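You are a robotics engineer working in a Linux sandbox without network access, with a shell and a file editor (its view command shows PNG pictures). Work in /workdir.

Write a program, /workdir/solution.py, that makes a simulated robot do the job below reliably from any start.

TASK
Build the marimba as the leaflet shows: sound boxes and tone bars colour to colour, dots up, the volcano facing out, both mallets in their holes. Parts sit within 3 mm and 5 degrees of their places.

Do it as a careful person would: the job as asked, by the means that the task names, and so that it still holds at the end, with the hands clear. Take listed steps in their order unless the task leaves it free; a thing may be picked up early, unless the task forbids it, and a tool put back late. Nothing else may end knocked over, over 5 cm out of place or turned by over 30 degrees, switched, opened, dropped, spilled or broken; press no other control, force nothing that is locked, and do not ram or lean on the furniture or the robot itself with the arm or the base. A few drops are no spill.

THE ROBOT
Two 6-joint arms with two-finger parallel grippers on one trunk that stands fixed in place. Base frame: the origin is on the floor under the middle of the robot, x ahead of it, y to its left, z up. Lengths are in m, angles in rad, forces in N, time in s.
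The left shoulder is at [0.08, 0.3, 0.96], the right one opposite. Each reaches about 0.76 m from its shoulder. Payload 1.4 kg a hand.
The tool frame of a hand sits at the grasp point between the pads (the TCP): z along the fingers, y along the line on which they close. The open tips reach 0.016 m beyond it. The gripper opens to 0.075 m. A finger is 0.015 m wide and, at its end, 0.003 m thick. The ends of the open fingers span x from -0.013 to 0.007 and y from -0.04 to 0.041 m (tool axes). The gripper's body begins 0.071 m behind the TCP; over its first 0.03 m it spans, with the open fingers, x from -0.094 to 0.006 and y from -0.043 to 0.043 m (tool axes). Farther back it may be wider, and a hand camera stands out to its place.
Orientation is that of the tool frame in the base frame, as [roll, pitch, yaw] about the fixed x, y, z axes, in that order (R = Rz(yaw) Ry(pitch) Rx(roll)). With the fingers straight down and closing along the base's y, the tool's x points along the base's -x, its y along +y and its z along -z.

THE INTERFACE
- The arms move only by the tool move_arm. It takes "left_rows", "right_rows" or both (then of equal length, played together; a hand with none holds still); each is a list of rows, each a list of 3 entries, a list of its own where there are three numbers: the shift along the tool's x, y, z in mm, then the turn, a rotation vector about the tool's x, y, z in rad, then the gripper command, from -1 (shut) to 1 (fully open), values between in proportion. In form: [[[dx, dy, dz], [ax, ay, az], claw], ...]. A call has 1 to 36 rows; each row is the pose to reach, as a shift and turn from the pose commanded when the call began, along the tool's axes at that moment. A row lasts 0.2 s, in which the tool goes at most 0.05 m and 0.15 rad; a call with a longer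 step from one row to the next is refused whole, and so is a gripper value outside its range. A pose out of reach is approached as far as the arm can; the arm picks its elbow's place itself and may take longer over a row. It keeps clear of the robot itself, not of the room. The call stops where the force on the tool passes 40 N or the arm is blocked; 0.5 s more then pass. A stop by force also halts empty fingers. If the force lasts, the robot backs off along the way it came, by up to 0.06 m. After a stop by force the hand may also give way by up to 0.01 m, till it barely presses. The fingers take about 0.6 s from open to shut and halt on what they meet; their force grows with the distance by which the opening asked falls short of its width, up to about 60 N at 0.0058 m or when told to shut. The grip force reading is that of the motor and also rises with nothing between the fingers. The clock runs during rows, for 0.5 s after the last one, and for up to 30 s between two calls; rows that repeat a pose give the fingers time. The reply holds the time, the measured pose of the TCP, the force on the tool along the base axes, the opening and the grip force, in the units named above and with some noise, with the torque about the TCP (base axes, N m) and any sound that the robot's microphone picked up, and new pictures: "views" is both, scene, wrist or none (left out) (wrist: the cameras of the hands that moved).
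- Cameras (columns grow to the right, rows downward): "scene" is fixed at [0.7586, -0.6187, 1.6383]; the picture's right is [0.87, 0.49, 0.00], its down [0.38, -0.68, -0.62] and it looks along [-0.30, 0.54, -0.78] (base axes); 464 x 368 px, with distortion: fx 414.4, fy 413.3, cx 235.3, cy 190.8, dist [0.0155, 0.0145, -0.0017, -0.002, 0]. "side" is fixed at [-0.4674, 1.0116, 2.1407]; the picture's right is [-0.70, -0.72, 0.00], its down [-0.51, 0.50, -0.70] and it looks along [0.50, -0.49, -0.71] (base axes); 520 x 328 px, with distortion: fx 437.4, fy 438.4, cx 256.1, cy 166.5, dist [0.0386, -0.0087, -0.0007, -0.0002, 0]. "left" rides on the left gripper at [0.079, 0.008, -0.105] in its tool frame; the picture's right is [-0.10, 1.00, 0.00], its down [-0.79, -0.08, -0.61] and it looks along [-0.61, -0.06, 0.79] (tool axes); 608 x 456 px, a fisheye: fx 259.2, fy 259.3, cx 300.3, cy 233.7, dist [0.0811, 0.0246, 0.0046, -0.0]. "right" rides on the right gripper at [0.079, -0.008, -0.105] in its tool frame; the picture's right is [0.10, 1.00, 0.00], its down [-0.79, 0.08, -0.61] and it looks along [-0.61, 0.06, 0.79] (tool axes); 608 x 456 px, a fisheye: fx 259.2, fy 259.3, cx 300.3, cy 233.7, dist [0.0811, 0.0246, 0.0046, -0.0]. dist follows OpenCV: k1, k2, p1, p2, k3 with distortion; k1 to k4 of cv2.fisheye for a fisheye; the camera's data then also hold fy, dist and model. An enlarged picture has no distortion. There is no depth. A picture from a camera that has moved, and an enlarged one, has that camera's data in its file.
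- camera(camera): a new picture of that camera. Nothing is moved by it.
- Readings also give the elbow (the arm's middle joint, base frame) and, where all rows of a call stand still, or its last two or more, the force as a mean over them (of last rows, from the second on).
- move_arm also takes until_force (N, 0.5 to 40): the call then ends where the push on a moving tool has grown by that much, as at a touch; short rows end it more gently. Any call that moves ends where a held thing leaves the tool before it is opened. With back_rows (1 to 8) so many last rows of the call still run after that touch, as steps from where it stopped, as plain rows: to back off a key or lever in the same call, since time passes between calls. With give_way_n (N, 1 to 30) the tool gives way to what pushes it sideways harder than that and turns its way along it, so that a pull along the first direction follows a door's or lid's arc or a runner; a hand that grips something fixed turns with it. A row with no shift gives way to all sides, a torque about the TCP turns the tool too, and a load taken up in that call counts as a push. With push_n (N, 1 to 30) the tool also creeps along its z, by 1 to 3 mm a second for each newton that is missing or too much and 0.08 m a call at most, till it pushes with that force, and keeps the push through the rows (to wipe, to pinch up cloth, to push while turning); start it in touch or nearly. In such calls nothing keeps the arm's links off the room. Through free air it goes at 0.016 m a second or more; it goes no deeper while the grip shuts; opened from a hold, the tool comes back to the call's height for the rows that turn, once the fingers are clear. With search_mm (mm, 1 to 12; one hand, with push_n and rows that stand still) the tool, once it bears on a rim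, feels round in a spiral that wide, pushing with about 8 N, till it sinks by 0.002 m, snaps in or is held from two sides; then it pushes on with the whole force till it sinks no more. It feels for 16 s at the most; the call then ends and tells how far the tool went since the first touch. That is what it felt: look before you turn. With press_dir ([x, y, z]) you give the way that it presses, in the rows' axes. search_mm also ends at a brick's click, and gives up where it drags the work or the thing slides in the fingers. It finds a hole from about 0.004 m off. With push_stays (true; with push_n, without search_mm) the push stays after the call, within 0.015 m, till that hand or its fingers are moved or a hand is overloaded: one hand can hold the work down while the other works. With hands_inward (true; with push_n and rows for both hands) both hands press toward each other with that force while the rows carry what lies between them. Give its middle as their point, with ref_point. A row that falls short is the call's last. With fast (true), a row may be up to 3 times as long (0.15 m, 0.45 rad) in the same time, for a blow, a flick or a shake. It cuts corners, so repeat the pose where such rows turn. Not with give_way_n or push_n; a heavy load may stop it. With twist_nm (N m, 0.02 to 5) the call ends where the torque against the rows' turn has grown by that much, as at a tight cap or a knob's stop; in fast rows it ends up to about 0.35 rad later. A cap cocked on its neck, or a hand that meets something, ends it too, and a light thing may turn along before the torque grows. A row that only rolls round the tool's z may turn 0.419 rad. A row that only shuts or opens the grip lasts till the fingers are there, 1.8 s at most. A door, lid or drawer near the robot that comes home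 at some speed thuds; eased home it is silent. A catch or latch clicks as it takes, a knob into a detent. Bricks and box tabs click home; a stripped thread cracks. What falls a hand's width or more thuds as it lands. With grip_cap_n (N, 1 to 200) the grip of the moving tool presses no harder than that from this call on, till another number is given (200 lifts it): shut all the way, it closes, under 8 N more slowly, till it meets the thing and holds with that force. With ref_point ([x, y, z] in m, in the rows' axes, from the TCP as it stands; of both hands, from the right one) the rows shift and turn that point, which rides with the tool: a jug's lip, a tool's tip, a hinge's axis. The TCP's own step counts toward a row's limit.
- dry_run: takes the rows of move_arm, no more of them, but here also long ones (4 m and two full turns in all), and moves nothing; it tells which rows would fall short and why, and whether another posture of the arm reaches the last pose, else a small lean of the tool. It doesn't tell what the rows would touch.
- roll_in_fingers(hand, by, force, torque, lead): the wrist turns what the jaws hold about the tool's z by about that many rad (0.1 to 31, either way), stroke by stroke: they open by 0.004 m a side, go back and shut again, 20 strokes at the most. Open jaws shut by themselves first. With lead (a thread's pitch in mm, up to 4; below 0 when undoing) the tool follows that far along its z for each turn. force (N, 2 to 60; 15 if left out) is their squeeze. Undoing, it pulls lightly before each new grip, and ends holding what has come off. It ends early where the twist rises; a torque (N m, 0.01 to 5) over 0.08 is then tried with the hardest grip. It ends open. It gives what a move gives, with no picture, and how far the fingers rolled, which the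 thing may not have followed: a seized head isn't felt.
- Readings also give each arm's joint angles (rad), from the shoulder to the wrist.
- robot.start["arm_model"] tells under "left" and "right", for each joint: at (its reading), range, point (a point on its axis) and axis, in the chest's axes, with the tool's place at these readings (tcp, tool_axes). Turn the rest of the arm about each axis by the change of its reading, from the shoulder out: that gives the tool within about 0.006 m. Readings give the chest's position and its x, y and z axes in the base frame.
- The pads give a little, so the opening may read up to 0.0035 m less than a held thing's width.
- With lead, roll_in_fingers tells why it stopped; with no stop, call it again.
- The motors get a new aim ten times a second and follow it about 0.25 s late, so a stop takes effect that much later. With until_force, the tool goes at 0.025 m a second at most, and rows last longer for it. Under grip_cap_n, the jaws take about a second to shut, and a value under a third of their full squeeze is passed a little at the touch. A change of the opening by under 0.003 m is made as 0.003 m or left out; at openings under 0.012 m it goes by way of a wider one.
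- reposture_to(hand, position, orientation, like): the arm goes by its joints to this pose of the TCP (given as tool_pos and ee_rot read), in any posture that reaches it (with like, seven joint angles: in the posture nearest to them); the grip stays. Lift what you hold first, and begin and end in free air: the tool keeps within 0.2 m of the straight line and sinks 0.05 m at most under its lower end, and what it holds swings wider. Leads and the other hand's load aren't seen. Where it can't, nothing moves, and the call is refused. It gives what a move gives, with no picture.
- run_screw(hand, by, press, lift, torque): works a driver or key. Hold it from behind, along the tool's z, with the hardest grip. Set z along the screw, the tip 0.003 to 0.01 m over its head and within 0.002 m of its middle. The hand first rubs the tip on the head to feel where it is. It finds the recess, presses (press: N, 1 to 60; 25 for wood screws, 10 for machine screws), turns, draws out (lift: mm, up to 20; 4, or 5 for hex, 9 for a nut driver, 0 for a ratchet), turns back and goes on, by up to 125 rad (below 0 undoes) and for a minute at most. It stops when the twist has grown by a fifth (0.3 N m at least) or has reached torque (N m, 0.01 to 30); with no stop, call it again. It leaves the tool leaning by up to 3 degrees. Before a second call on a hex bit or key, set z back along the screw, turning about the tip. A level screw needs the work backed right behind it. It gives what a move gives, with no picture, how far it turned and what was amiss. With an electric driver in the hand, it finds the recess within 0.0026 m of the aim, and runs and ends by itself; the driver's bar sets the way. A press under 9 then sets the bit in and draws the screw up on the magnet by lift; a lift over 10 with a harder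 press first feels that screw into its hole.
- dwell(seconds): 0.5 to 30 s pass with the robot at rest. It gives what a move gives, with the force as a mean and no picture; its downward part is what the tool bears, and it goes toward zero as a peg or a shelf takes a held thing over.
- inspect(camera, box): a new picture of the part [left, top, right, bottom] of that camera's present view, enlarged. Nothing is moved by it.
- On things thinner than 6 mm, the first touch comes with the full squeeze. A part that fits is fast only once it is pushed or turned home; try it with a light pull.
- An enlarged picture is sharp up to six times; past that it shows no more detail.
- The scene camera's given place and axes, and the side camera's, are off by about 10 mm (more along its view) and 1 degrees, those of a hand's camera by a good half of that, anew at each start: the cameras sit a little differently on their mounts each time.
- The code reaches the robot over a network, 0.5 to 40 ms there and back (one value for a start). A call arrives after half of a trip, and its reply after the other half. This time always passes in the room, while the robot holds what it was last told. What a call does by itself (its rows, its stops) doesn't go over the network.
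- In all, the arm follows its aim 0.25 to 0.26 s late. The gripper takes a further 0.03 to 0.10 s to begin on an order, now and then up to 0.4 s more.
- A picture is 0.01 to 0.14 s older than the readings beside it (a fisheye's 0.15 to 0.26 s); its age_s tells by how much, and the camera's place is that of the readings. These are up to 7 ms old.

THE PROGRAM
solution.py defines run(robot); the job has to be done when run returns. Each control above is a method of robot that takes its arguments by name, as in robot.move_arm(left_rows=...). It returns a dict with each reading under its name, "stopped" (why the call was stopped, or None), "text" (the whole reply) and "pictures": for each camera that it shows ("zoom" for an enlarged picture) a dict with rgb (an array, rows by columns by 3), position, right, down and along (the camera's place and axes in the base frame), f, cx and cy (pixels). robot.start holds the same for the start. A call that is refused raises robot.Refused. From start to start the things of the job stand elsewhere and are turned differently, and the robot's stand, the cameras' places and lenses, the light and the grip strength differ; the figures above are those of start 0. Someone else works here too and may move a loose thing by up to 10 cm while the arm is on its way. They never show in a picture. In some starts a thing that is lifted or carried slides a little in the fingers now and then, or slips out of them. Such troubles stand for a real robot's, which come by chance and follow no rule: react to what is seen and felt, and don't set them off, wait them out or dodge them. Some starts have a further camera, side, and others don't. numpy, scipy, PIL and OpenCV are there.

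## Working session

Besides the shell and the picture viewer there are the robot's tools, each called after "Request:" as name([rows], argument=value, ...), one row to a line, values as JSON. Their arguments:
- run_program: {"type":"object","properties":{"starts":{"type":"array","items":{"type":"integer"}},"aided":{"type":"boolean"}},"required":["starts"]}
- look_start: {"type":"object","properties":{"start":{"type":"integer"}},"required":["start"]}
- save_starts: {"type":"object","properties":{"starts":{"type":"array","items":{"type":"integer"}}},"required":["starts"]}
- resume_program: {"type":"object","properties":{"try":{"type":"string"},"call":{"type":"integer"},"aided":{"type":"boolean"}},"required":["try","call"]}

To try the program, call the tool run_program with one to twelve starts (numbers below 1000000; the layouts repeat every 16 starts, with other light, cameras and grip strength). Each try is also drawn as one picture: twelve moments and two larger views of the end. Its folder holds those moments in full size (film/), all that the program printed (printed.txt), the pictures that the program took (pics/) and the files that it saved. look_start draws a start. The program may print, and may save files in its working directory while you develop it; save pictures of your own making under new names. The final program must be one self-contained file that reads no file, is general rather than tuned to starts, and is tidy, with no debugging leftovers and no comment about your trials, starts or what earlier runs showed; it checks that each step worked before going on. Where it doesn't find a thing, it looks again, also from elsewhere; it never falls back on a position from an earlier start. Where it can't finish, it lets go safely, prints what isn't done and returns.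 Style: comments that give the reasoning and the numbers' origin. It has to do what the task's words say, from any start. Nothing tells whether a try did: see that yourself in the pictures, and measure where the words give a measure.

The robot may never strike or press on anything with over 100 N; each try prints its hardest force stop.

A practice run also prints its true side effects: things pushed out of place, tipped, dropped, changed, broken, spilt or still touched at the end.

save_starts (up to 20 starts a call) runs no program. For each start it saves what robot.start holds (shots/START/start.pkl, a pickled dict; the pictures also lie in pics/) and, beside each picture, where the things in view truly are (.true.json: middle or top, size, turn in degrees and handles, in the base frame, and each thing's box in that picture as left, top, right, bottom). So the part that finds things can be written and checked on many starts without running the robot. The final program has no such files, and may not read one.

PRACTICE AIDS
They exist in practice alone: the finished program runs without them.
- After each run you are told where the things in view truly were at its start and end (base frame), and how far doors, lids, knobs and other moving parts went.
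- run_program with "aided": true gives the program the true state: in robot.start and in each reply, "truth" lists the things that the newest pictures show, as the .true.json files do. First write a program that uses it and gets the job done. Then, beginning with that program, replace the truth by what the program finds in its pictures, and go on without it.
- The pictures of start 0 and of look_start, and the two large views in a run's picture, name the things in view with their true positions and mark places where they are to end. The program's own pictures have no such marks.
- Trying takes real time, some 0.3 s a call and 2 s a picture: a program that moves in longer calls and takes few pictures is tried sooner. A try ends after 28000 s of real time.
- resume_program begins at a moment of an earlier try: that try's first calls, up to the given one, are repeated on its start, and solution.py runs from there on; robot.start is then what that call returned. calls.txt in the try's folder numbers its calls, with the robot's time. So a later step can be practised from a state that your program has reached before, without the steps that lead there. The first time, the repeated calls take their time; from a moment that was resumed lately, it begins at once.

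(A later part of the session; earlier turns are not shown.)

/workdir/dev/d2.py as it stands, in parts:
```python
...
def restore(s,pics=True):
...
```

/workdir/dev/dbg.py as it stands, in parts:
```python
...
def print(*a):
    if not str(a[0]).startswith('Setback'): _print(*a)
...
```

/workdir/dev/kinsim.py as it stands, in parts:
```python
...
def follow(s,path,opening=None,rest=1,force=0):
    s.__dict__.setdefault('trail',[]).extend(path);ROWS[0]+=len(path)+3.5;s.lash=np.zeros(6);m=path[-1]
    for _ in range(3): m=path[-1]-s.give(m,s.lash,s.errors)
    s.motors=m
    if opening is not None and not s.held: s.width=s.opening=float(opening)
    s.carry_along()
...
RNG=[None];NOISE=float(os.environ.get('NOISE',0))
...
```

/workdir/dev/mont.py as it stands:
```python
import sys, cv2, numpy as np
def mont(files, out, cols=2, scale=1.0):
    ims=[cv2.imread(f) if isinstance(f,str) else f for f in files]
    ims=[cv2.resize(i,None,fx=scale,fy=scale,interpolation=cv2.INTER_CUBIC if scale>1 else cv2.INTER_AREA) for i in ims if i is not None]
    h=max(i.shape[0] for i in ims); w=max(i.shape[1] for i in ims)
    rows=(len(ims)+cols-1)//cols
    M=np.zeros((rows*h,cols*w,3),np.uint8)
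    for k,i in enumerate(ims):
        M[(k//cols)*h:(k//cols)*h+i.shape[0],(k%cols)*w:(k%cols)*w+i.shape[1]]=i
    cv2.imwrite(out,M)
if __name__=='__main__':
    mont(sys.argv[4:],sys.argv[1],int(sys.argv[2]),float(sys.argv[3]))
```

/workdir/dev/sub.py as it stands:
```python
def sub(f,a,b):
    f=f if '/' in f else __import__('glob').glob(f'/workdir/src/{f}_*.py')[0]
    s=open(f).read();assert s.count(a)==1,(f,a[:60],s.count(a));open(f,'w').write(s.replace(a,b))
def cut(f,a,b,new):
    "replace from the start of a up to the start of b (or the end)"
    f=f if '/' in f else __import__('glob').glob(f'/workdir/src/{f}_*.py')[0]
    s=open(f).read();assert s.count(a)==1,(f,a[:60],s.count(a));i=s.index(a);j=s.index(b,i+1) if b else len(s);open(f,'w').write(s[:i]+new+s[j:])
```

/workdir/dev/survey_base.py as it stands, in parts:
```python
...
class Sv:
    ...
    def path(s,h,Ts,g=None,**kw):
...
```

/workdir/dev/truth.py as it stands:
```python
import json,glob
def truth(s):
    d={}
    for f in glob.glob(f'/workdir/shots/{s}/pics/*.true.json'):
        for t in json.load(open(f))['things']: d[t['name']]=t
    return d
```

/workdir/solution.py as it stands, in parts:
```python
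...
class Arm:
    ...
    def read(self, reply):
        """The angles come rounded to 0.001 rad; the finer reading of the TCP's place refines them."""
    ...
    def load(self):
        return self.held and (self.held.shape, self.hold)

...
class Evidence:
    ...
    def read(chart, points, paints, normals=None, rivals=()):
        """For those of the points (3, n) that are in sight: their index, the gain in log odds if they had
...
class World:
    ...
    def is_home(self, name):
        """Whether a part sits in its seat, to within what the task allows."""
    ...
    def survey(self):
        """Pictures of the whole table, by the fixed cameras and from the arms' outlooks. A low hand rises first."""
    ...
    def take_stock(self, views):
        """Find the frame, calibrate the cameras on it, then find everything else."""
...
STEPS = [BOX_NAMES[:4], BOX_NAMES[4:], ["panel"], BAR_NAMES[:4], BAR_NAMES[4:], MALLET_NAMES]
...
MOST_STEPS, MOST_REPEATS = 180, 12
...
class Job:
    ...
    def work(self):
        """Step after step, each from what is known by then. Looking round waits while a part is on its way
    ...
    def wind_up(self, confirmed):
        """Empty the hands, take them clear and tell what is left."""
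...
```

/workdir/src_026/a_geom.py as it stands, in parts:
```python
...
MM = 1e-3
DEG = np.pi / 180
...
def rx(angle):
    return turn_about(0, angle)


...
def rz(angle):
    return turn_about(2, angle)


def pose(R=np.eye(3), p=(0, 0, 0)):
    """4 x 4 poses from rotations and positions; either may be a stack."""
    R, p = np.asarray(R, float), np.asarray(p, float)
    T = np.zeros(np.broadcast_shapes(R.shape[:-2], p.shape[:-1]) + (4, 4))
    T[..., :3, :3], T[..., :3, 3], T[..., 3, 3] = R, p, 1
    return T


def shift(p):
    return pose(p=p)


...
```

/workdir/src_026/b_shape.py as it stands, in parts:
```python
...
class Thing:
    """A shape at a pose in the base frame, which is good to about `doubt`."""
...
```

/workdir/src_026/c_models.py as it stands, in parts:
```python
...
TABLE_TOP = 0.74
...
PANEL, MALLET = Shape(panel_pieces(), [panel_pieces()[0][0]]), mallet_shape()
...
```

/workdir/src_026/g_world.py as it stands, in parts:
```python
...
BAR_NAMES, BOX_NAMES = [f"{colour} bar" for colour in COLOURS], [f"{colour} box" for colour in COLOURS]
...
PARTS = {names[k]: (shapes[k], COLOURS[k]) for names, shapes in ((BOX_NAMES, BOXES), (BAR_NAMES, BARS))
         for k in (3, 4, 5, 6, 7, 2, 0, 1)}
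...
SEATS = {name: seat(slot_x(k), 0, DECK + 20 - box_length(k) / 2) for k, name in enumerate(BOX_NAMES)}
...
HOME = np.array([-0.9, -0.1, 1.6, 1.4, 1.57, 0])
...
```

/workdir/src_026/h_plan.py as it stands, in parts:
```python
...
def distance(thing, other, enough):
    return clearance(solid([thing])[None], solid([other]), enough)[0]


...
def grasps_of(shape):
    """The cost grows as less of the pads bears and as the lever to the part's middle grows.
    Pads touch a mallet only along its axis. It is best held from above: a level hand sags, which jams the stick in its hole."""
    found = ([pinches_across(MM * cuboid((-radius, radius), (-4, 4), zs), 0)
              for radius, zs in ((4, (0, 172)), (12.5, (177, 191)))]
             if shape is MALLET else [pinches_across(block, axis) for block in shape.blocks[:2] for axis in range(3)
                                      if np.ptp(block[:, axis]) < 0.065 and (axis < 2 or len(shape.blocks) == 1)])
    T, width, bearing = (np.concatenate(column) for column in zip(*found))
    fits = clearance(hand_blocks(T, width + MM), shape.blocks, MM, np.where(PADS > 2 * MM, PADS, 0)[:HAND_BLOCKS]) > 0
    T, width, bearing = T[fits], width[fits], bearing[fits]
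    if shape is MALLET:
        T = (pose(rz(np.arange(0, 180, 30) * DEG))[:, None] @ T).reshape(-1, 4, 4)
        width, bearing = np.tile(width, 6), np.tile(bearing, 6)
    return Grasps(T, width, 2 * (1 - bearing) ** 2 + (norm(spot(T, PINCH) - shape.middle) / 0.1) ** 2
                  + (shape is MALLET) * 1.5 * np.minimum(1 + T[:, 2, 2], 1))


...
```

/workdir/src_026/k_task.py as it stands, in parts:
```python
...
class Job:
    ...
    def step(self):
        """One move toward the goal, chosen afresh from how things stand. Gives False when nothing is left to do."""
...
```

```bash
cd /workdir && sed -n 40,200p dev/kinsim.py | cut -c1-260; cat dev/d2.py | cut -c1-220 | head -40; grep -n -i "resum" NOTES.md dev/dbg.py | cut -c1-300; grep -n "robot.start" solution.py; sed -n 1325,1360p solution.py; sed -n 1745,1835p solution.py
```

```text
            if clearance(blocks_at(own,T[None]),firm,MM)[0]>min(c1,0)-MM: w.slide(t,T);break
    for o in loose:
        d=unit((o.centre-t.centre)*[1,1,0]) if t.name in PARTS else unit(went*[1,1,0]);n=0
        while distance(o,t,MM)<-1.5*MM and n<80 and abs(o.centre[2]-t.centre[2])<(.008 if t.shape in BOXES and o.shape in BOXES else 1): o.T=shift(2*MM*d)@o.T;n+=1
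    if t.centre[0]<w['table'].T[0,3]-.005: OUT.append('FELL')
L['nudge']=noisy
def look(s,arm,wanted=(),close_up=None): s.suspects.clear();return []
World.look=look;World.track=lambda *a:0;World.picture=lambda *a:0;World.close_ups=lambda *a:[]
def simulate(s):
    global T0
    RNG[0]=np.random.default_rng(int(NOISE));N=[0];HIST=[];OUT.clear();ROWS[0]=0;T0=time.time();w,_=restore(s,False);job=Job(w.robot);job.world=w
    for a in w.arms.values(): a.follow([HOME],.075)
    bad=0
    for k in range(110):
        if V and OUT[N[0]:]: print(f'{time.time()-T0:.0f}s',*OUT[N[0]:],flush=True);N[0]=len(OUT)
        HIST.append({n:t.T for n,t in w.things.items()});pickle.dump(HIST,open(f'/tmp/hist{s}.pkl','wb'))
        try:
            w.attempt=None
            if not job.step(): break
        except Setback as e:
            OUT.append(f'!!{e}');bad+=1
            if w.attempt: w.failures.append(w.attempt)
            if bad>4: break
        except Exception: traceback.print_exc();break
    print(f'L{s} seated {len(w.seated)} {time.time()-T0:.0f}s sim {ROWS[0]*.2:.0f}s',re.sub(r'\| \w+ [LR][0-3]\.. (H )?p[01]\.. ?','.',' '.join(OUT)),flush=True);pickle.dump({n:t.T for n,t in w.things.items()},open(f'/tmp/end{s}.pkl','wb'));return job
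if __name__=='__main__':
    for s in map(int,sys.argv[1:]): simulate(s);print(__import__("resource").getrusage(0).ru_maxrss//1024,"MB")
from lib import *
import lib
def world_from(s,pics=True):
    st,rec=survey(s)
    class Rb: start=st
    w=World(Rb);return w,[w.put_arms(View(r['pic'],r['cam'],r['arms'])) for r in rec if pics]
def report(w,s):
    t=truth(s);f=t['marimba frame'];F=pose(rz(f['yaw']*DEG),(*f['centre'][:2],.74))@shift((-.011,.002,0));G=F@inv(w['frame'].T);bad=[]
    for n,th in w.things.items():
        b=t.get(n.replace(' bar',' dotted tone bar').replace(' box',' sound box'))
        if b:
            T=G@th.T;e=norm(T[:3,3]-b['centre'])*1000;tl=np.degrees(np.arccos(np.clip(T[2,2],-1,1)))
            if e>5 or abs(tl-b['tilt'])>3.5: bad.append(f'{n} {e:.1f} tilt {tl:.0f}/{b["tilt"]}')
    d=gap(F,w['frame'].T)
    return f"gauge {d[0]*1000:.0f}mm {d[1]/DEG:.1f}deg edge {w['table'].T[0,3]-w['frame'].T[0,3]:.3f} missing {[n for n in list(PARTS)+['rack','leaflet','stand'] if n not in w.things]} {bad}"
def dump(w,s,views): pickle.dump(({n:t.T for n,t in w.things.items()},{n:(a.errors,a.doubt) for n,a in w.arms.items()},w.gains,{v.f*1e6+v.raw[::50,::50].sum():v.T for v in views}),open(f'/workdir/data/w{s}.pkl','wb'))
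SH=dict(frame=FRAME,rack=RACK,table=TABLE,leaflet=LEAFLET,stand=STAND,trunk=TRUNK,**{n:p[0] for n,p in PARTS.items()})
def restore(s,pics=True):
    T,E,G,V=pickle.load(open(f'/workdir/data/w{s}.pkl','rb'));w,views=world_from(s,pics);w.gains=G;keep=[]
    for n,a in w.arms.items(): a.errors,a.doubt=E[n]
    w.things={n:Thing(n,SH[n],t) for n,t in T.items()}
    for v in views:
        k=v.f*1e6+v.raw[::50,::50].sum()
        if k in V:
            w.put_arms(v);X=V[k]@inv(v.T);v.T=V[k];v.balance(G[v.camera]);keep.append(v)
            for r in v.riders: r.T=X@r.T
    return w,keep
def crops(w,views,names,n=4,size=300,grow=.03):
    rows=[]
    for name in names:
        t=w[name] if isinstance(name,str) else name;sc=[x for x in w.scene if x is not t]+[t];best=sorted(views,key=lambda v:-len(Edges(v,[t],sc,spacing=12)))[:n];row=[]
        for v in best:
            c,z=v.project(t.centre);h=(t.shape.radius+grow)*v.f/z;k=size/2/h;im=overlay(v,[t],sc,scale=k,spacing=6/k)
            row.append(cv2.getRectSubPix(im,(size,size),tuple(map(float,c*k))))
        rows.append(np.hstack(row))
    return np.vstack(rows)
if __name__=='__main__':
    for s in map(int,sys.argv[1:]):
        t0=time.time()
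        def tr(kind,*A):
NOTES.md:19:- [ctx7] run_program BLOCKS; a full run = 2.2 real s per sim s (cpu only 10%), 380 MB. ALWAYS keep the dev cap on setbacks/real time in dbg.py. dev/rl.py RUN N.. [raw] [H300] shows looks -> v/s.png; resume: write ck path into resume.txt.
dev/dbg.py:90:        job=load_job(open('/workdir/resume.txt').read().strip(),SPY);STATE['stocked']=1
906:        self.mount = inv(read_pose(robot.start, name)) @ camera_pose(robot.start["pictures"][name])
909:        self.read(robot.start)
1033:        ends = np.array(self.robot.start["arm_model"][self.name]["range"])[[0, 1, 3, 4, 5, 6]]
1575:        whole = View(self.robot.start["pictures"][camera])
1587:            whole, points = View(self.robot.start["pictures"][camera]), point + grid(*[(-0.04, 0, 0.04)] * 2, [0])
1603:        views = [view for camera in ("scene", "side") if camera in self.robot.start["pictures"] for view in self.tiles(camera)]
    """Whether a part is sunk into nothing, and touches something on all sides of its middle or near that."""
    points = carry(thing.T, thing.shape.skin[:1200])
    depth = np.max([np.minimum(other.shape.depth_inside(carry(inv(other.T), points)), 0 if other.shape is TABLE else 1)
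                    for other in scene if other is not thing], 0)
    feet = (points[depth > -5 * MM] - thing.centre) @ rz(np.arange(12) * 30 * DEG)[:, :, 0].T
    return (depth > 3 * MM).mean() < 0.03 and len(feet) > 0 and feet.max(0).min() > -0.4 * thing.shape.radius


def turn_to_picture(panel, views, scene):
    """The panel's outline is the same in four attitudes, so the volcano has to tell them apart. Green where an attitude
    has the volcano is a vote for it; green beside it and bare wood on it are votes against. One square view is
    worth about 1, and stray votes stay under 0.1. Gives the turn to a clearly better attitude, or None."""
    turns, votes = [np.eye(4), HALF_TURN, pose(rx(np.pi)), pose(ry(np.pi))], np.array([0.15, 0.04, 0, 0])
    evidence, face = Evidence(views, [thing for thing in scene if thing is not panel]), PANEL.skin_normals[:, 1] < -0.9
    volcano, paints = PANEL.skin_paints[face] == PAINT["pine"], np.array(["robot", "dark", "table", "pine", "cream", "wood"])
    for (k, T), chart in itertools.product(enumerate(panel.T @ turns), evidence.charts):
        points, normals = carry(T, PANEL.skin[face]).T, T[:3, :3] @ PANEL.skin_normals[face].T
        index, gains, weights = zip(*(evidence.read(chart, points, PAINT[paint], normals) for paint in paints))
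        seen, on = paints[np.argmax(gains, 0)], volcano[index[0]]
        votes[k] += ((seen == "pine") * (2 * on - 1) - np.isin(seen, ["cream", "wood"]) * on) @ weights[0] / volcano.sum()
    return turns[votes.argmax()] if votes.argmax() else None


def quarter_rolled(thing):
    T = thing.T @ pose(rz(np.pi / 2))
    return shift((carry(thing.T, thing.shape.hull)[:, 2].min() - carry(T, thing.shape.hull)[:, 2].min()) * UP) @ T


def choose(thing, guesses, views, evidence, scene, flat=False):
    """Move a thing to the guess that fits best in colours and edges; gives its mean gain and its match.
    A box is nearly square, so it is also tried on its other side."""
    def tried(T):
        thing.T = T
        edges = polish(thing, views, scene, flat)
        total, seen = evidence.score(thing.shape, thing.T[None], 600)[:, 0]
        return total * (edges + 0.2) ** np.sign(total), total / (seen + 5), edges, thing.T
        for name in names:
            if name in self.things:
                self.face_about(self[name], views)
                polish(self[name], views, self.scene)
        return [name for name in names if name not in self.things]

    def could_be(self, thing):
        """Plain wood may be mistaken for a part that has no bright patch, but then mostly where none could rest.
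        The shapes have no real holes, so a mallet that stands in one would count as sunk in."""
        return could_rest(thing, self.scene) or thing.shape is MALLET and any(
            norm(thing.centre - spot(T, MALLET.middle)) < 0.03 for name in MALLET_NAMES for T in self.usual_poses(name))

    def face_about(self, thing, views):
        """If the thing is the panel and proves to be another way round, correct that; gives whether it was."""
        turn, holder = turn_to_picture(thing, views, self.scene) if thing.shape is PANEL else None, self.holder(thing)
        if turn is not None:
            thing.T = thing.T @ turn
            self.seated.discard(thing.name)
            if holder:
                holder.hold = holder.hold @ turn
        return turn is not None

    def usual_poses(self, name):
        """A part may be in its seat, in the stand, or in one of the rack's slots or end holes."""
        poses = [self["frame"].T @ SEATS[name]]
        if name == "panel" and "stand" in self.things:
            poses += [self["stand"].T @ IN_STAND, self["stand"].T @ IN_STAND @ HALF_TURN]
        if name in MALLET_NAMES and "rack" in self.things:
            poses += [self["rack"].T @ hole for hole in RACK_HOLES]
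        if name in BOX_NAMES and "rack" in self.things:
            poses += [self["rack"].T @ seat(x, 0, RACK_FLOOR + box_length(BOX_NAMES.index(name)) / 2)
                      for x in range(-175, 200, 50)]
        return poses

    def find_stand(self, views, places, count):
        """The stand is plain wood, so it is sought together with the panel in it."""
        scene = [thing for thing in self.scene if thing.name != "stand"]
        evidence, both = Evidence(views, scene), Thing("stand", STANDING_PANEL, None)
        places, guesses = places[np.abs(places[:, 2] - TABLE_TOP - 0.05) < 0.025], []
        for place in evidence.spots(PAINT["pine"], places, count // 2) + evidence.spots(PAINT["cream"], places, count):
            poses = flat_poses(*(place[:2, None] + np.arange(-0.06, 0.061, 0.008)), np.arange(0, 180, 10) * DEG)
            guesses += flat_guesses(evidence.near(place, 7), both.shape, poses, 1, 0.005)
        gain, agreement = choose(both, guesses + [T @ HALF_TURN for T in guesses], views, evidence, scene, True)
        if gain > 0 and agreement > GOOD_MATCH:
            self.things["stand"] = Thing("stand", STAND, both.T)

    # ---- keeping track

    def leeway(self, thing, doubt, arm):
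        """How a thing may have moved: in the plane of this arm's pads, flat on the table, or any way."""
        turn = doubt / min(thing.shape.radius, 0.15)
        if arm.held is thing:
            return Freedom([thing], thing.T @ inv(arm.hold) @ shift(PINCH), (doubt, 0.3 * MM, doubt), (0.008, turn, 0.008))
        level = lain_down(thing) if thing.name in PARTS else thing.T
        if level is not None and thing.away_from(level) < 0.1 * MM:
            return sliding(self.group(thing) if thing.name == "frame" else [thing], doubt, turn)
        return Freedom([thing], shift(thing.centre), doubt, turn)

    def look(self, arm, wanted=(), close_up=None):
        """A picture by an arm's camera (and close-ups of a place by the fixed ones) corrects the arm and all
        that it shows, together. What doesn't fit becomes a suspect; for a wanted thing that is a setback."""
        views = [self.picture(arm.name, PAST_FINGERS)] + ([] if close_up is None else self.close_ups(close_up))
        eye, scene = self.freedom_of(views[0]), self.scene
        arm.carry_along()
        eye.members += [arm.held] if arm.held else []
        shown = [thing for thing in scene if thing.name not in ("table", "trunk", "leaflet")]
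        counts = sum(np.bincount(Edges(view, shown, scene, 12).owner, minlength=len(scene)) for view in views)
        sought = [thing for thing in shown if thing in wanted
                  or counts[scene.index(thing)] > 8 and thing.name not in self.suspects]
        own = {thing: self.leeway(thing, thing.doubt, arm) for thing in sought if thing.name not in self.seated}
        freedoms = [eye, *own.values()] + [Freedom([view], shift(close_up), 1.2 * MM, 0.001) for view in views[1:]]
        if sought:
            fit_finely(views, sought, scene, freedoms, (8, 4), 400)
        for thing in (thing for thing in wanted if thing in own):
            agreement = match(views, thing, scene)[0]
            for doubt, enough in ((3 * MM, 0.75), (10 * MM, 0.55), (25 * MM, 0.4)):
                if agreement < enough and (doubt < 20 * MM or thing is arm.held):
                    before = [(member, member.T) for member in own[thing].members]
                    fit(views, [thing], scene, [self.leeway(thing, doubt, arm)])
                    found = match(views, thing, scene)[0]
                    if found > agreement + 0.02 + 6 * doubt:
                        agreement = found
                    else:
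                        for member, T in before:
                            member.T = T
            if agreement < 0.62 and thing.shape in BOXES and not self.holder(thing) and lain_down(thing) is not None:
                before, thing.T = thing.T, quarter_rolled(thing)
                if polish(thing, views, scene) < agreement + 0.12:
                    thing.T = before
        if sought:
            covariance = fit_finely(views, sought, scene, freedoms, (4, 2), 400)
```

```bash
cd /workdir && export OMP_NUM_THREADS=1 && ls data/w*.pkl | tr '\n' ' '; cat dev/lib.py | head -20 | cut -c1-200; grep -ln "def grasps_of" src/*; cat > dev/flatp.py <<'EOF'
"offline: boxes seated, panel lying flat; can the job go on?"
from kinsim import *
import kinsim
def sim(s,xy,yaw,up):
    RNG[0]=np.random.default_rng(0);OUT.clear();t0=time.time();w,_=restore(s,False);job=Job(w.robot);job.world=w
    for a in w.arms.values(): a.follow([HOME],.075)
    for n in BOX_NAMES: w.things[n]=Thing(n,PARTS[n][0],w['frame'].T@SEATS[n]);w.seated.add(n)
    c=w['frame'].T[:2,3]+xy
    w['panel'].T=pose(rz(yaw*DEG)@rx(up*np.pi/2),(*c,TABLE_TOP+4*MM))
    for t in list(w.scene):
        if t.name in PARTS and t.name!='panel' and t.name not in w.seated and distance(t,w['panel'],MM)<0 or t.name=='stand' and distance(t,w['panel'],MM)<0: del w.things[t.name]
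    bad=0
    for k in range(10):
        try:
            w.attempt=None
            if 'panel' in w.seated or not job.step(): break
        except Setback as e:
            OUT.append(f'!!{e}');bad+=1
            if w.attempt: w.failures.append(w.attempt)
            if bad>0: break
    print(s,c.round(2),yaw,up,'panel' in w.seated,f'{time.time()-t0:.0f}s',*OUT,flush=True)
for a in sys.argv[1:]:
    s,x,y,yaw,up=map(float,a.split(','));sim(int(s),np.array([x,y]),yaw,up)
EOF
cd dev && timeout 170 python flatp.py 7,-0.05,0.33,90,1
```

```text
data/w0.pkl data/w1.pkl data/w10.pkl data/w11.pkl data/w12.pkl data/w13.pkl data/w14.pkl data/w15.pkl data/w2.pkl data/w3.pkl data/w4.pkl data/w5.pkl data/w6.pkl data/w7.pkl data/w8.pkl data/w9.pkl import sys,glob,json,pickle,os,time
sys.path.insert(0,'/workdir/dev')
def load_src(*names):
    for f in sorted(glob.glob('/workdir/'+os.environ.get('SRCDIR','src')+'/*.py')):
        if not names or os.path.basename(f)[0] in names: exec(compile(open(f).read(),f,'exec'),globals())
load_src(*os.environ.get('SRC',''))
np.set_printoptions(precision=2,suppress=True,linewidth=170)
from mont import mont
from truth import truth
def load_pic(f):
    j=json.load(open(f[:-4]+'.json'));j['rgb']=cv2.imread(f)[:,:,::-1].copy();return j
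def overlay(view,sought,scene,scale=1,crop=None,spacing=2,col=None):
    im=cv2.resize(view.raw[:,:,::-1],None,fx=scale,fy=scale,interpolation=cv2.INTER_CUBIC)
    e=Edges(view,sought,scene,spacing=spacing,most=9000);a=e.agreement()
    for u,s,p in zip((e.pixels+.5)*scale-.5,a,e.plain):
        c=col or ((0,255,0) if s>.5 else (255,128,0) if p else (255,0,255))
        x,y=int(round(u[0])),int(round(u[1]));im[y:y+1+(scale>1.6),x:x+1+(scale>1.6)]=c
    if crop is not None:
        uv=view.project(np.vstack([carry(t.T,t.shape.hull) for t in crop]))[0]*scale
        lo=np.maximum(uv.min(0)-15,0).astype(int);hi=(uv.max(0)+15).astype(int);im=im[lo[1]:hi[1],lo[0]:hi[0]]
src/h_plan.py
7 [0.37 0.35] 90.0 1.0 False 130s [21.3] [21.3,inf,inf,inf] | drag panel L(-14,-35) [inf] [inf,inf,inf,inf] !!the panel can't be reached
```

```bash
cd /workdir && export OMP_NUM_THREADS=1 && PYTHONPATH=dev python - <<'EOF'
from sub import *
sub('h','''    T, width, bearing = (np.concatenate(column) for column in zip(*found))
''','''    if shape is PANEL:
        # Should it lie flat, pinches across its height would put the tips 2 mm into the table. Drawn back till they
        # clear it by 1.5 mm, two of the pads' five rows still bear.
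        T, width, _ = found[-1]
        square = np.abs(T[:, 1, 2]) > 0.95
        found.append((T[square] @ shift((0, 0, -3.5 * MM)), width[square], np.full(square.sum(), 0.4)))
    T, width, bearing = (np.concatenate(column) for column in zip(*found))
''')
EOF
cd dev; (timeout 200 python flatp.py 7,-0.05,0.33,90,1 7,-0.05,0.33,0,-1 13,-0.03,0.3,0,1 > /tmp/f1 2>&1 &  timeout 200 python flatp.py 13,-0.03,0.3,180,1 13,-0.03,0.3,180,-1 13,-0.03,0.3,0,-1 > /tmp/f2 2>&1; wait); cat /tmp/f1 /tmp/f2
```

```text
7 [0.37 0.35] 90.0 1.0 True 1s | panel L3.5 H p0.4
7 [0.37 0.35] 0.0 -1.0 True 1s | panel L3.0 H p0.2
13 [0.59 0.32] 0.0 1.0 True 1s | panel L5.9 H p0.6
13 [0.59 0.32] 180.0 1.0 True 1s | panel L7.1 H p0.5
13 [0.59 0.32] 180.0 -1.0 True 1s | panel L4.9 p1.8
13 [0.59 0.32] 0.0 -1.0 True 1s | panel L5.0 p1.9
```

```bash
cd /workdir && grep -n "seated.add\|seated |=\|seated =" solution.py; sed -n 1596,1665p solution.py; sed -n 900,912p solution.py; cat dev/final.py; sed -n 862,868p runs/026_start125/calls.txt; ls shots | head -3
```

```text
1960:        self.seated |= {name for name in names if name in PARTS and self.is_home(name)}
2552:    world.seated.add(name)
        """Pictures of the whole table, by the fixed cameras and from the arms' outlooks. A low hand rises first."""
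        for arm in self.arms.values():
            if arm.tool[2, 3] < 1:
                rise = shift(np.outer(np.linspace(0, 1.02 - arm.tool[2, 3], 6)[1:], UP)) @ arm.tool
                arm.follow(np.clip(arm.solve(rise)[0], arm.lowest, arm.highest))
        for arm in self.arms.values():
            self.park(arm)
        views = [view for camera in ("scene", "side") if camera in self.robot.start["pictures"] for view in self.tiles(camera)]
        for arm in self.arms.values():
            for q in OUTLOOKS:
                self.travel(arm, q, FULL_OPENING)
                views.append(self.picture(arm.name, PAST_FINGERS))
            self.park(arm)
        return views

    # ---- the first look round

    def take_stock(self, views):
        """Find the frame, calibrate the cameras on it, then find everything else."""
        cameras = {view.camera: [other for other in views if other.camera == view.camera] for view in views}
        for camera, own in cameras.items():
            self.gains[camera] = table_gains(own)
            for view in own:
                view.balance(self.gains[camera])
        self.find_frame(cameras)
        views = []
        for camera, own in cameras.items():
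            views += self.calibrate(self.arms[camera], own) if camera in self.arms else self.register(own)
        for view in views:
            if view.camera not in self.arms:
                self.put_arms(view)
        self["trunk"].T = shift(np.mean([arm.errors[BASE][:3] for arm in self.arms.values()], 0))
        self.find_edge(views)
        self.find_furniture(views)
        self.find_parts(PARTS, views, places_within(*WORK_AREA), (2, 4, 8))
        for arm in self.arms.values():
            for view in cameras[arm.name][::3]:
                self.find_fingers(arm, view)
        return views

    def find_frame(self, cameras):
        """Colours from all sides place it roughly. Then single pictures, each fitted to the edges by
        itself since no camera's pose is known well yet, vote on which end is which and where it is."""
        evidence, frame = Evidence(sum(cameras.values(), []), self.scene), Thing("frame", FRAME, None)
        poses = flat_poses(np.arange(0.3, 0.8, 0.025), np.arange(-0.35, 0.36, 0.025), np.arange(0, 360, 9) * DEG)
        guesses = np.array(flat_guesses(evidence, FRAME, poses, 6, 0.015))
        frame.T = guess = guesses[evidence.score(FRAME, guesses, 1000)[0].argmax()]
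        self.things["frame"], votes = frame, []
        voters = [view for camera, own in cameras.items() for view in self.by_frame_seen(own)[:3 if camera in self.arms else 1]]
        for frame.T in (guess, guess @ shift(FRAME.middle) @ HALF_TURN @ shift(-FRAME.middle)):
            votes.append([])
            for view in voters:
                eye, freedom = view.T, Freedom([view], shift(frame.centre), 0.014, (0.03, 0.03, 0.045))
                fit_roughly([view], [frame], self.scene, [freedom], 1500, 10)
                fit([view], [frame], self.scene, [freedom])
                agreement, count = match([view], frame, self.scene)
                if agreement > GOOD_MATCH and count > 80:
                    votes[-1].append((agreement - GOOD_MATCH, eye @ inv(view.T) @ frame.T))
                view.T = eye
                self.put_arms(view)
        votes = max(votes, key=lambda votes: sum(weight for weight, _ in votes))
        if not votes:
            raise Setback("the frame isn't in sight")
        mean = sum(weight * T for weight, T in votes)
        frame.T = flat_poses(*mean[:2, 3:] / mean[3, 3], [heading(mean)])[0]

    def by_frame_seen(self, views):
        return sorted(views, key=lambda view: -(~Edges(view, [self["frame"]], self.scene).plain).sum())

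    def register(self, views):
class Arm:
    """Joint angles called q are those that the links truly have; `motors` are those read."""

    def __init__(self, robot, name):
        self.robot, self.name, self.side = robot, name, 1 if name == "right" else -1
        self.errors, self.doubt = USUAL_ERRORS.copy(), np.diag(ERROR_SPREAD ** 2)
        self.mount = inv(read_pose(robot.start, name)) @ camera_pose(robot.start["pictures"][name])
        self.held, self.hold, self.mishaps, self.last_seen, self.gain = None, None, 0, np.zeros(6), None
        self.lash, self.push, self.motors, self.adrift = np.zeros(6), np.zeros(6), None, False
        self.read(robot.start)
        self.aim, self.opening, self.trail = self.motors.copy(), min(self.width, FULL_OPENING), [self.q]

    def read(self, reply):
import ast,glob,builtins,re
s='\n\n\n'.join(open(f).read().rstrip() for f in sorted(glob.glob('/workdir/src/*.py')))+'\n'
L=s.split('\n');drop=set()
for n in ast.walk(ast.parse(s)):
    if isinstance(n,ast.Expr) and isinstance(n.value,ast.Call) and getattr(n.value.func,'id','')=='TRACE': drop|=set(range(n.lineno-1,n.end_lineno))
s='\n'.join(l for k,l in enumerate(L) if k not in drop)
T=ast.parse(s);assert 'TRACE' not in s
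loads={n.id for n in ast.walk(T) if isinstance(n,ast.Name) and isinstance(n.ctx,ast.Load)}
attrs={n.attr for n in ast.walk(T) if isinstance(n,ast.Attribute) and isinstance(n.ctx,ast.Load)}
stores={n.id for n in ast.walk(T) if isinstance(n,ast.Name) and isinstance(n.ctx,ast.Store)}|{n.arg for n in ast.walk(T) if isinstance(n,ast.arg)}
defs={n.name for n in ast.walk(T) if isinstance(n,(ast.FunctionDef,ast.ClassDef))}
imps={(a.asname or a.name) for n in ast.walk(T) if isinstance(n,(ast.Import,ast.ImportFrom)) for a in n.names}
exc={n.name for n in ast.walk(T) if isinstance(n,ast.ExceptHandler)}
print('undefined',loads-stores-defs-imps-exc-set(dir(builtins)))
print('unused defs',{d for d in defs|imps if d not in loads|attrs and not d.startswith('__')})
print('unused globals',{n.id for st in T.body if isinstance(st,ast.Assign) for t in st.targets for n in ast.walk(t) if isinstance(n,ast.Name)}-loads)
print('unused attrs',{n.attr for n in ast.walk(T) if isinstance(n,ast.Attribute) and isinstance(n.ctx,ast.Store)}-attrs)
for f in ast.walk(T):
    if isinstance(f,ast.FunctionDef):
        st={n.id for n in ast.walk(f) if isinstance(n,ast.Name) and isinstance(n.ctx,ast.Store)}|{a.arg for a in f.args.args}
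        ld={n.id for n in ast.walk(f) if isinstance(n,ast.Name) and isinstance(n.ctx,ast.Load)}
        if st-ld-{'_','self'}: print('unused in',f.name,st-ld-{'_','self'})
print('lines',s.count('\n'),'longest',max(map(len,s.split('\n'))),'over 130:',sum(len(l)>130 for l in s.split('\n')))
open('/workdir/solution.py','w').write(s)
862 1387.5 s move_arm
863 1387.5 s inspect
864 1387.5 s inspect
865 1387.6 s inspect
866 1387.7 s inspect
867 1392.8 s move_arm
868 1392.9 s inspect
0
1
10
```

```bash
cd /workdir && python dev/final.py && cp solution.py final_027.py && diff final_026.py final_027.py; cat > dev/resume_tail.py <<'EOF'


def run(robot):
    import pickle
    start = dict(robot.dwell(seconds=0.5))
    pictures = {}
    for camera in ("scene", "side", "left", "right"):
        pictures.update(robot.camera(camera=camera)["pictures"])
    start["pictures"], start["arm_model"] = pictures, ARM_MODEL

    class Proxy:
        def __getattr__(self, name):
            return start if name == "start" else getattr(robot, name)

    job = Job(Proxy())
    world = job.world
    world.take_stock(world.survey())
    world.seated |= {name for name in PARTS if name in world.things and world.is_home(name)}
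    print("seated", sorted(world.seated), "missing", PARTS.keys() - world.things.keys())
    if "panel" in world.things:
        print(world["panel"].T.round(3))
    del STEPS[3:]
    for name in ("take", "hand_over", "put_home", "nudge", "put_aside"):
        def wrap(f, name=name):
            def g(world, a, *rest):
                print(name, getattr(a, "name", ""), getattr(rest[0], "cost", "") if rest else "")
                return f(world, a, *rest)
            return g
        globals()[name] = wrap(globals()[name])
    world.all_home = lambda: "panel" in world.seated
    globals().update(MOST_STEPS=16, MOST_REPEATS=4)
    job.wind_up(job.work())
EOF
python - <<'EOF'
import pickle
m=pickle.load(open('/workdir/shots/13/start.pkl','rb'))['arm_model']
import numpy as np
mm={k:{'range':np.array(m[k]['range']).tolist()} for k in ('left','right')}
open('/workdir/solution.py','w').write(open('/workdir/final_027.py').read()+'\nARM_MODEL='+repr(mm)+open('/workdir/dev/resume_tail.py').read())
EOF
```

```text
undefined set()
unused defs {'run'}
unused globals set()
unused attrs set()
lines 3335 longest 130 over 130: 0
2103a2104,2109
>     if shape is PANEL:
>         # Should it lie flat, pinches across its height would put the tips 2 mm into the table. Drawn back till they
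>         # clear it by 1.5 mm, two of the pads' five rows still bear.
>         T, width, _ = found[-1]
>         square = np.abs(T[:, 1, 2]) > 0.95
>         found.append((T[square] @ shift((0, 0, -3.5 * MM)), width[square], np.full(square.sum(), 0.4)))
```

Request:
resume_program(try="026_start125", call=866)

```text
start 125: the program ran to its end; ended at 1869 s after 250 calls; force stops 0; side effects: none; picture: runs/027_start125/film.png
truly, at the start (base frame, m): marimba frame middle [0.618, 0.009, 0.82], turned -90.0 degrees; red sound box middle [0.425, -0.065, 0.808], turned -90.0 degrees; red dotted tone bar middle [0.621, 0.376, 0.746], turned -4.0 degrees; orange sound box middle [0.364, -0.047, 0.758], turned 7.0 degrees; orange dotted tone bar middle [0.537, -0.408, 0.746], turned 0.0 degrees; yellow sound box middle [0.425, -0.165, 0.801], turned -90.0 degrees; yellow dotted tone bar middle [0.399, 0.409, 0.746], turned -178.0 degrees; green sound box middle [0.542, 0.3, 0.754], turned -127.0 degrees; green dotted tone bar middle [0.472, -0.392, 0.746], turned 8.0 degrees; teal sound box middle [0.482, -0.235, 0.758], turned 168.0 degrees; teal dotted tone bar middle [0.56, 0.457, 0.746], turned -172.0 degrees; blue sound box middle [0.487, 0.004, 0.754], turned 90.0 degrees; blue dotted tone bar middle [0.661, -0.456, 0.746], turned -162.0 degrees; purple sound box middle [0.776, 0.086, 0.754], turned -89.0 degrees; purple dotted tone bar middle [0.39, -0.355, 0.746], turned 170.0 degrees; pink sound box middle [0.499, -0.095, 0.754], turned -51.0 degrees
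truly, at the end (base frame, m): marimba frame middle [0.645, -0.141, 0.82], turned -93.0 degrees; red sound box middle [0.657, 0.03, 0.818], turned -93.0 degrees; red dotted tone bar middle [0.621, 0.376, 0.746], turned -4.0 degrees; orange sound box middle [0.654, -0.016, 0.821], turned 87.0 degrees; orange dotted tone bar middle [0.537, -0.408, 0.746], turned 0.0 degrees; yellow sound box middle [0.651, -0.062, 0.825], turned -93.0 degrees; yellow dotted tone bar middle [0.399, 0.409, 0.746], turned -178.0 degrees; green sound box middle [0.649, -0.108, 0.828], turned 87.0 degrees; green dotted tone bar middle [0.446, -0.44, 0.746], turned 10.0 degrees; teal sound box middle [0.647, -0.153, 0.832], turned 87.0 degrees; teal dotted tone bar middle [0.56, 0.457, 0.746], turned -172.0 degrees; blue sound box middle [0.644, -0.199, 0.835], turned 86.0 degrees; blue dotted tone bar middle [0.665, -0.516, 0.746], turned -158.0 degrees; purple sound box middle [0.643, -0.244, 0.839], turned -93.0 degrees; purple dotted tone bar middle [0.39, -0.355, 0.746], turned 170.0 degrees; pink sound box middle [0.64, -0.29, 0.842], turned 87.0 degrees
seated ['blue box', 'orange box', 'pink box', 'purple box', 'red box', 'teal box', 'yellow box'] missing {'panel'}
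nudge frame 
nudge frame 
nudge panel 
Setback: the panel hardly moved.
take panel 2.0597125270004883
hand_over  
put_home right 
Not fitted: red bar, orange bar, yellow bar, green bar, teal bar, blue bar, purple bar, pink bar, first mallet, second mallet.
```

```bash
cd /workdir && cp final_026.py solution.py && ls runs | tail -3 && cat runs/027_start125/printed.txt && python - <<'EOF'
import cv2,glob,os,sys
sys.path.insert(0,'/workdir/dev');from mont import mont
fs=sorted(glob.glob('/workdir/runs/027_start125/pics/*.png'),key=lambda f:int(os.path.basename(f).split('_')[0]))
print(len(fs))
out=[]
for f in fs[-30:]:
    im=cv2.resize(cv2.imread(f),(320,240),interpolation=cv2.INTER_AREA);cv2.putText(im,os.path.basename(f)[:-4],(4,20),0,.6,(0,255,255),2);out.append(im)
mont(out,'/workdir/v/p125.png',5)
EOF
```

```text
026_start126
026_start127
027_start125
seated ['blue box', 'orange box', 'pink box', 'purple box', 'red box', 'teal box', 'yellow box'] missing {'panel'}
nudge frame 
nudge frame 
nudge panel 
Setback: the panel hardly moved.
take panel 2.0597125270004883
hand_over  
put_home right 
Not fitted: red bar, orange bar, yellow bar, green bar, teal bar, blue bar, purple bar, pink bar, first mallet, second mallet.
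117
```

View /workdir/runs/027_start125/film.png

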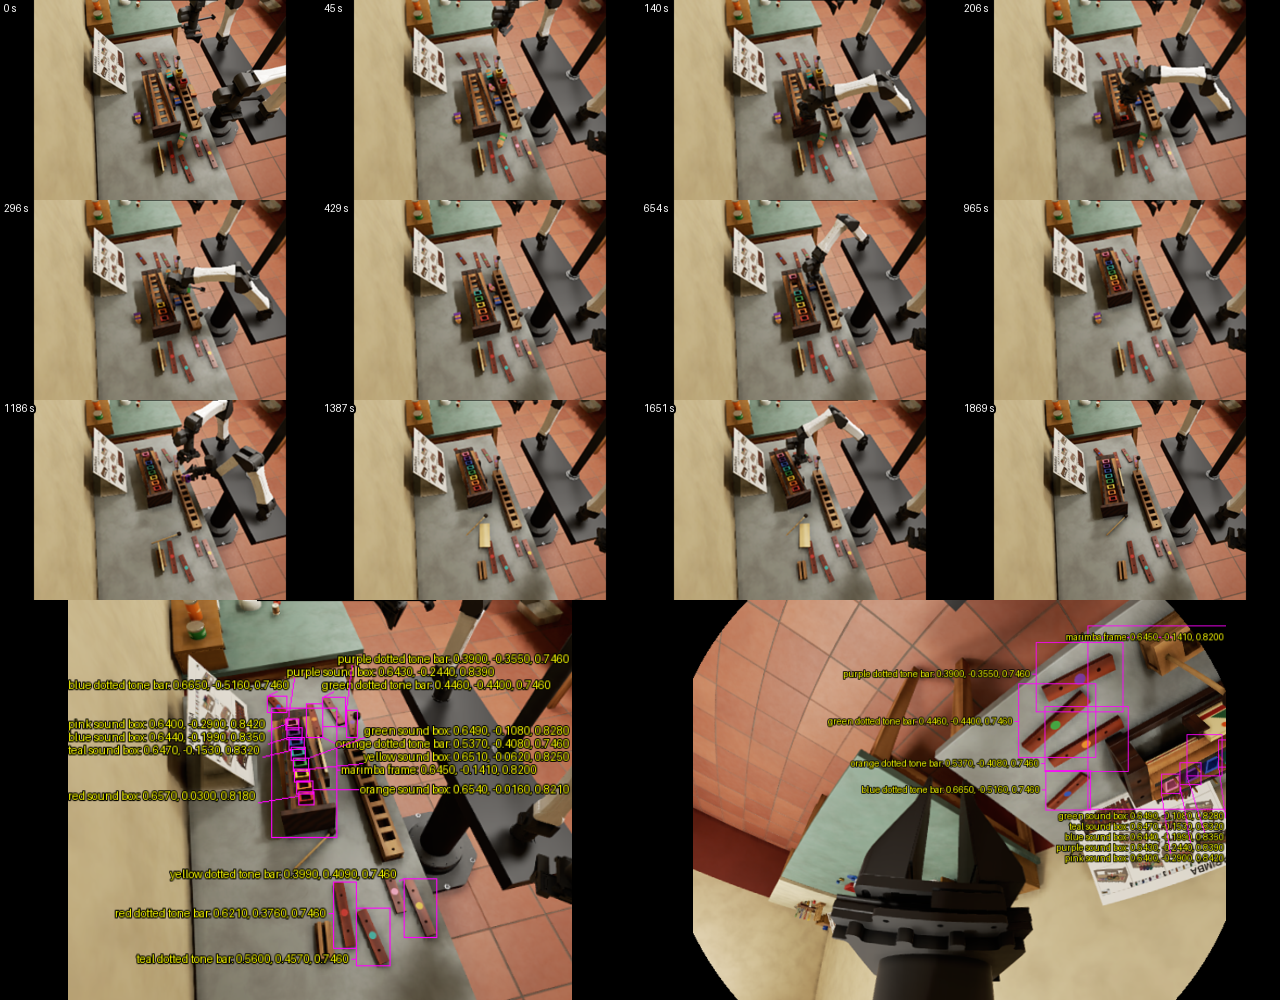

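View /workdir/v/p125.png

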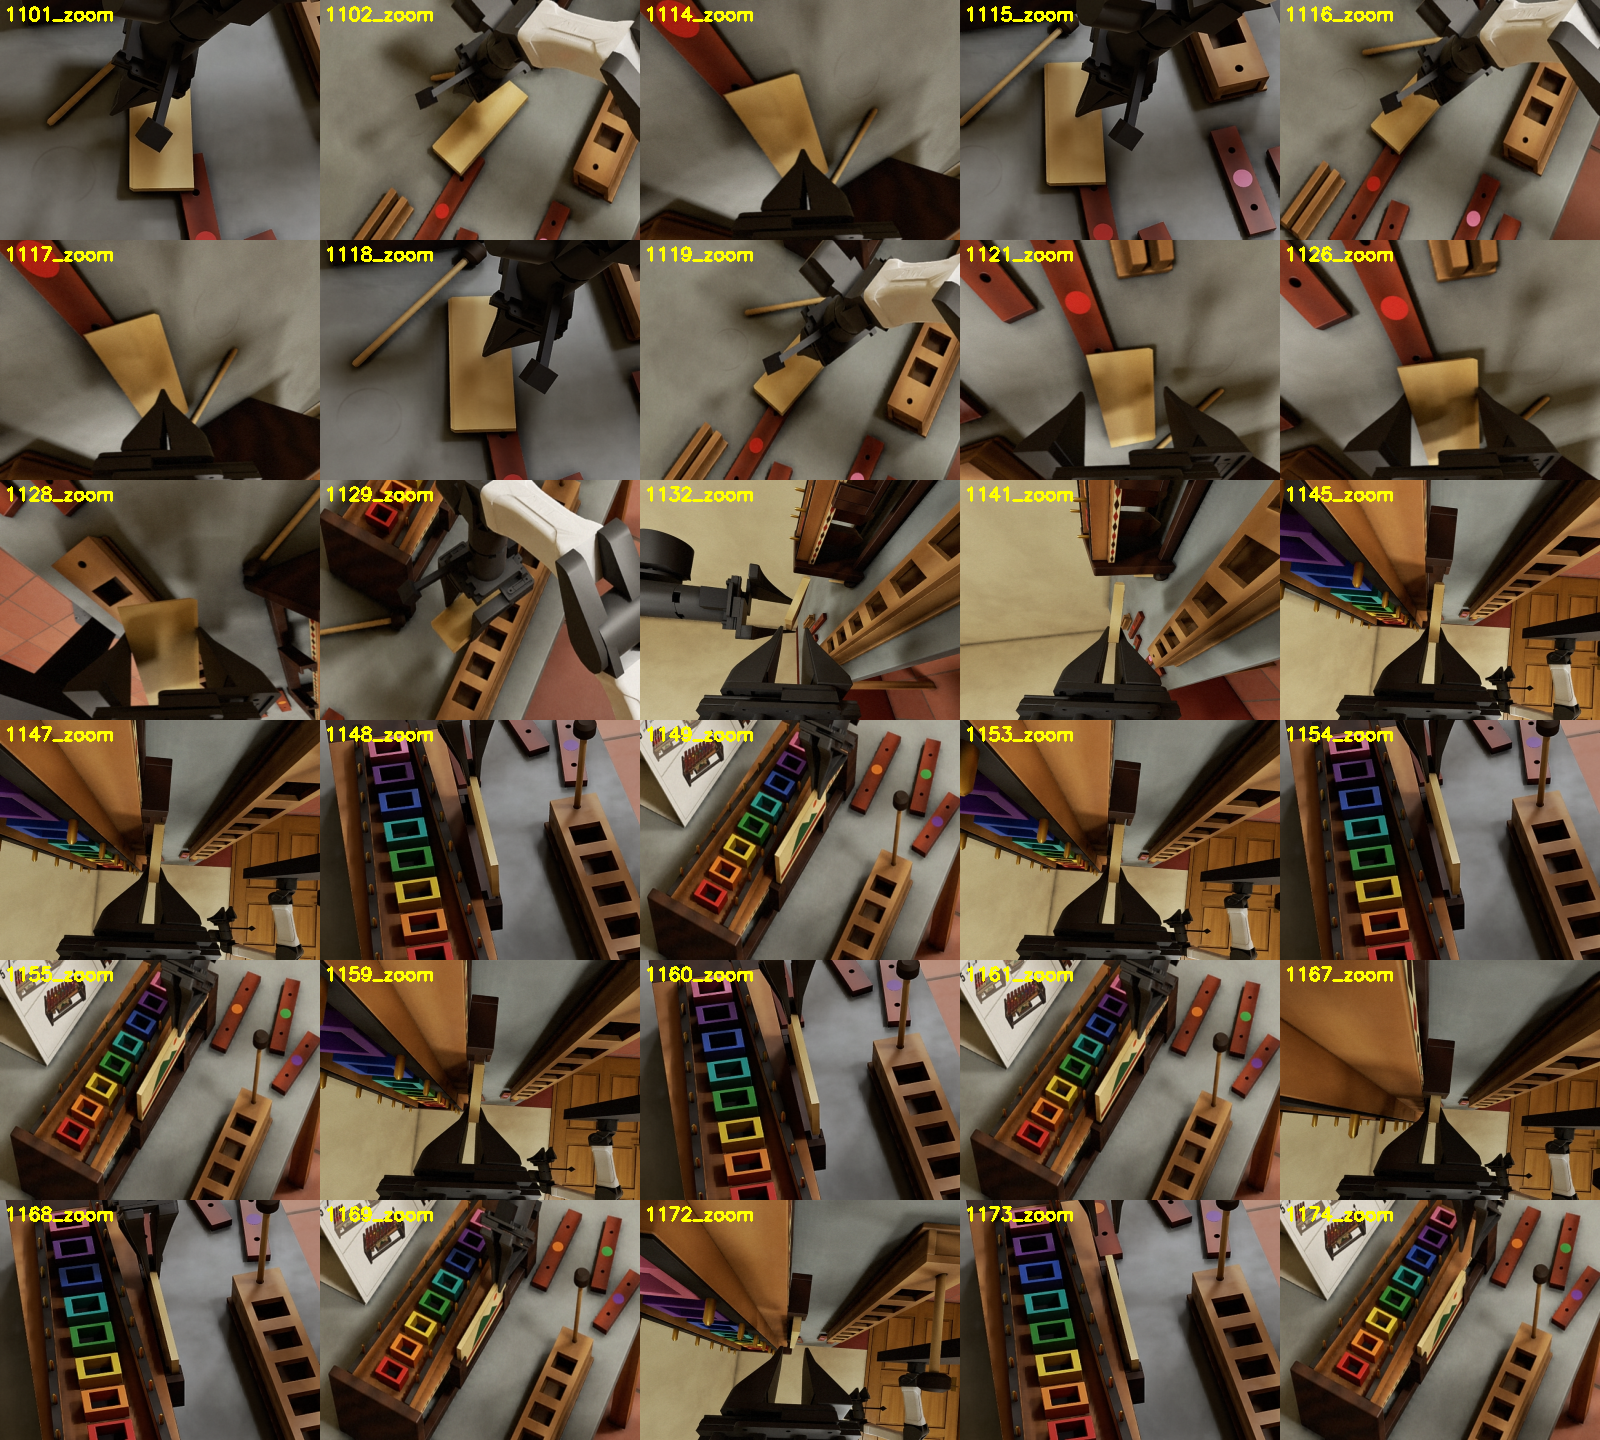

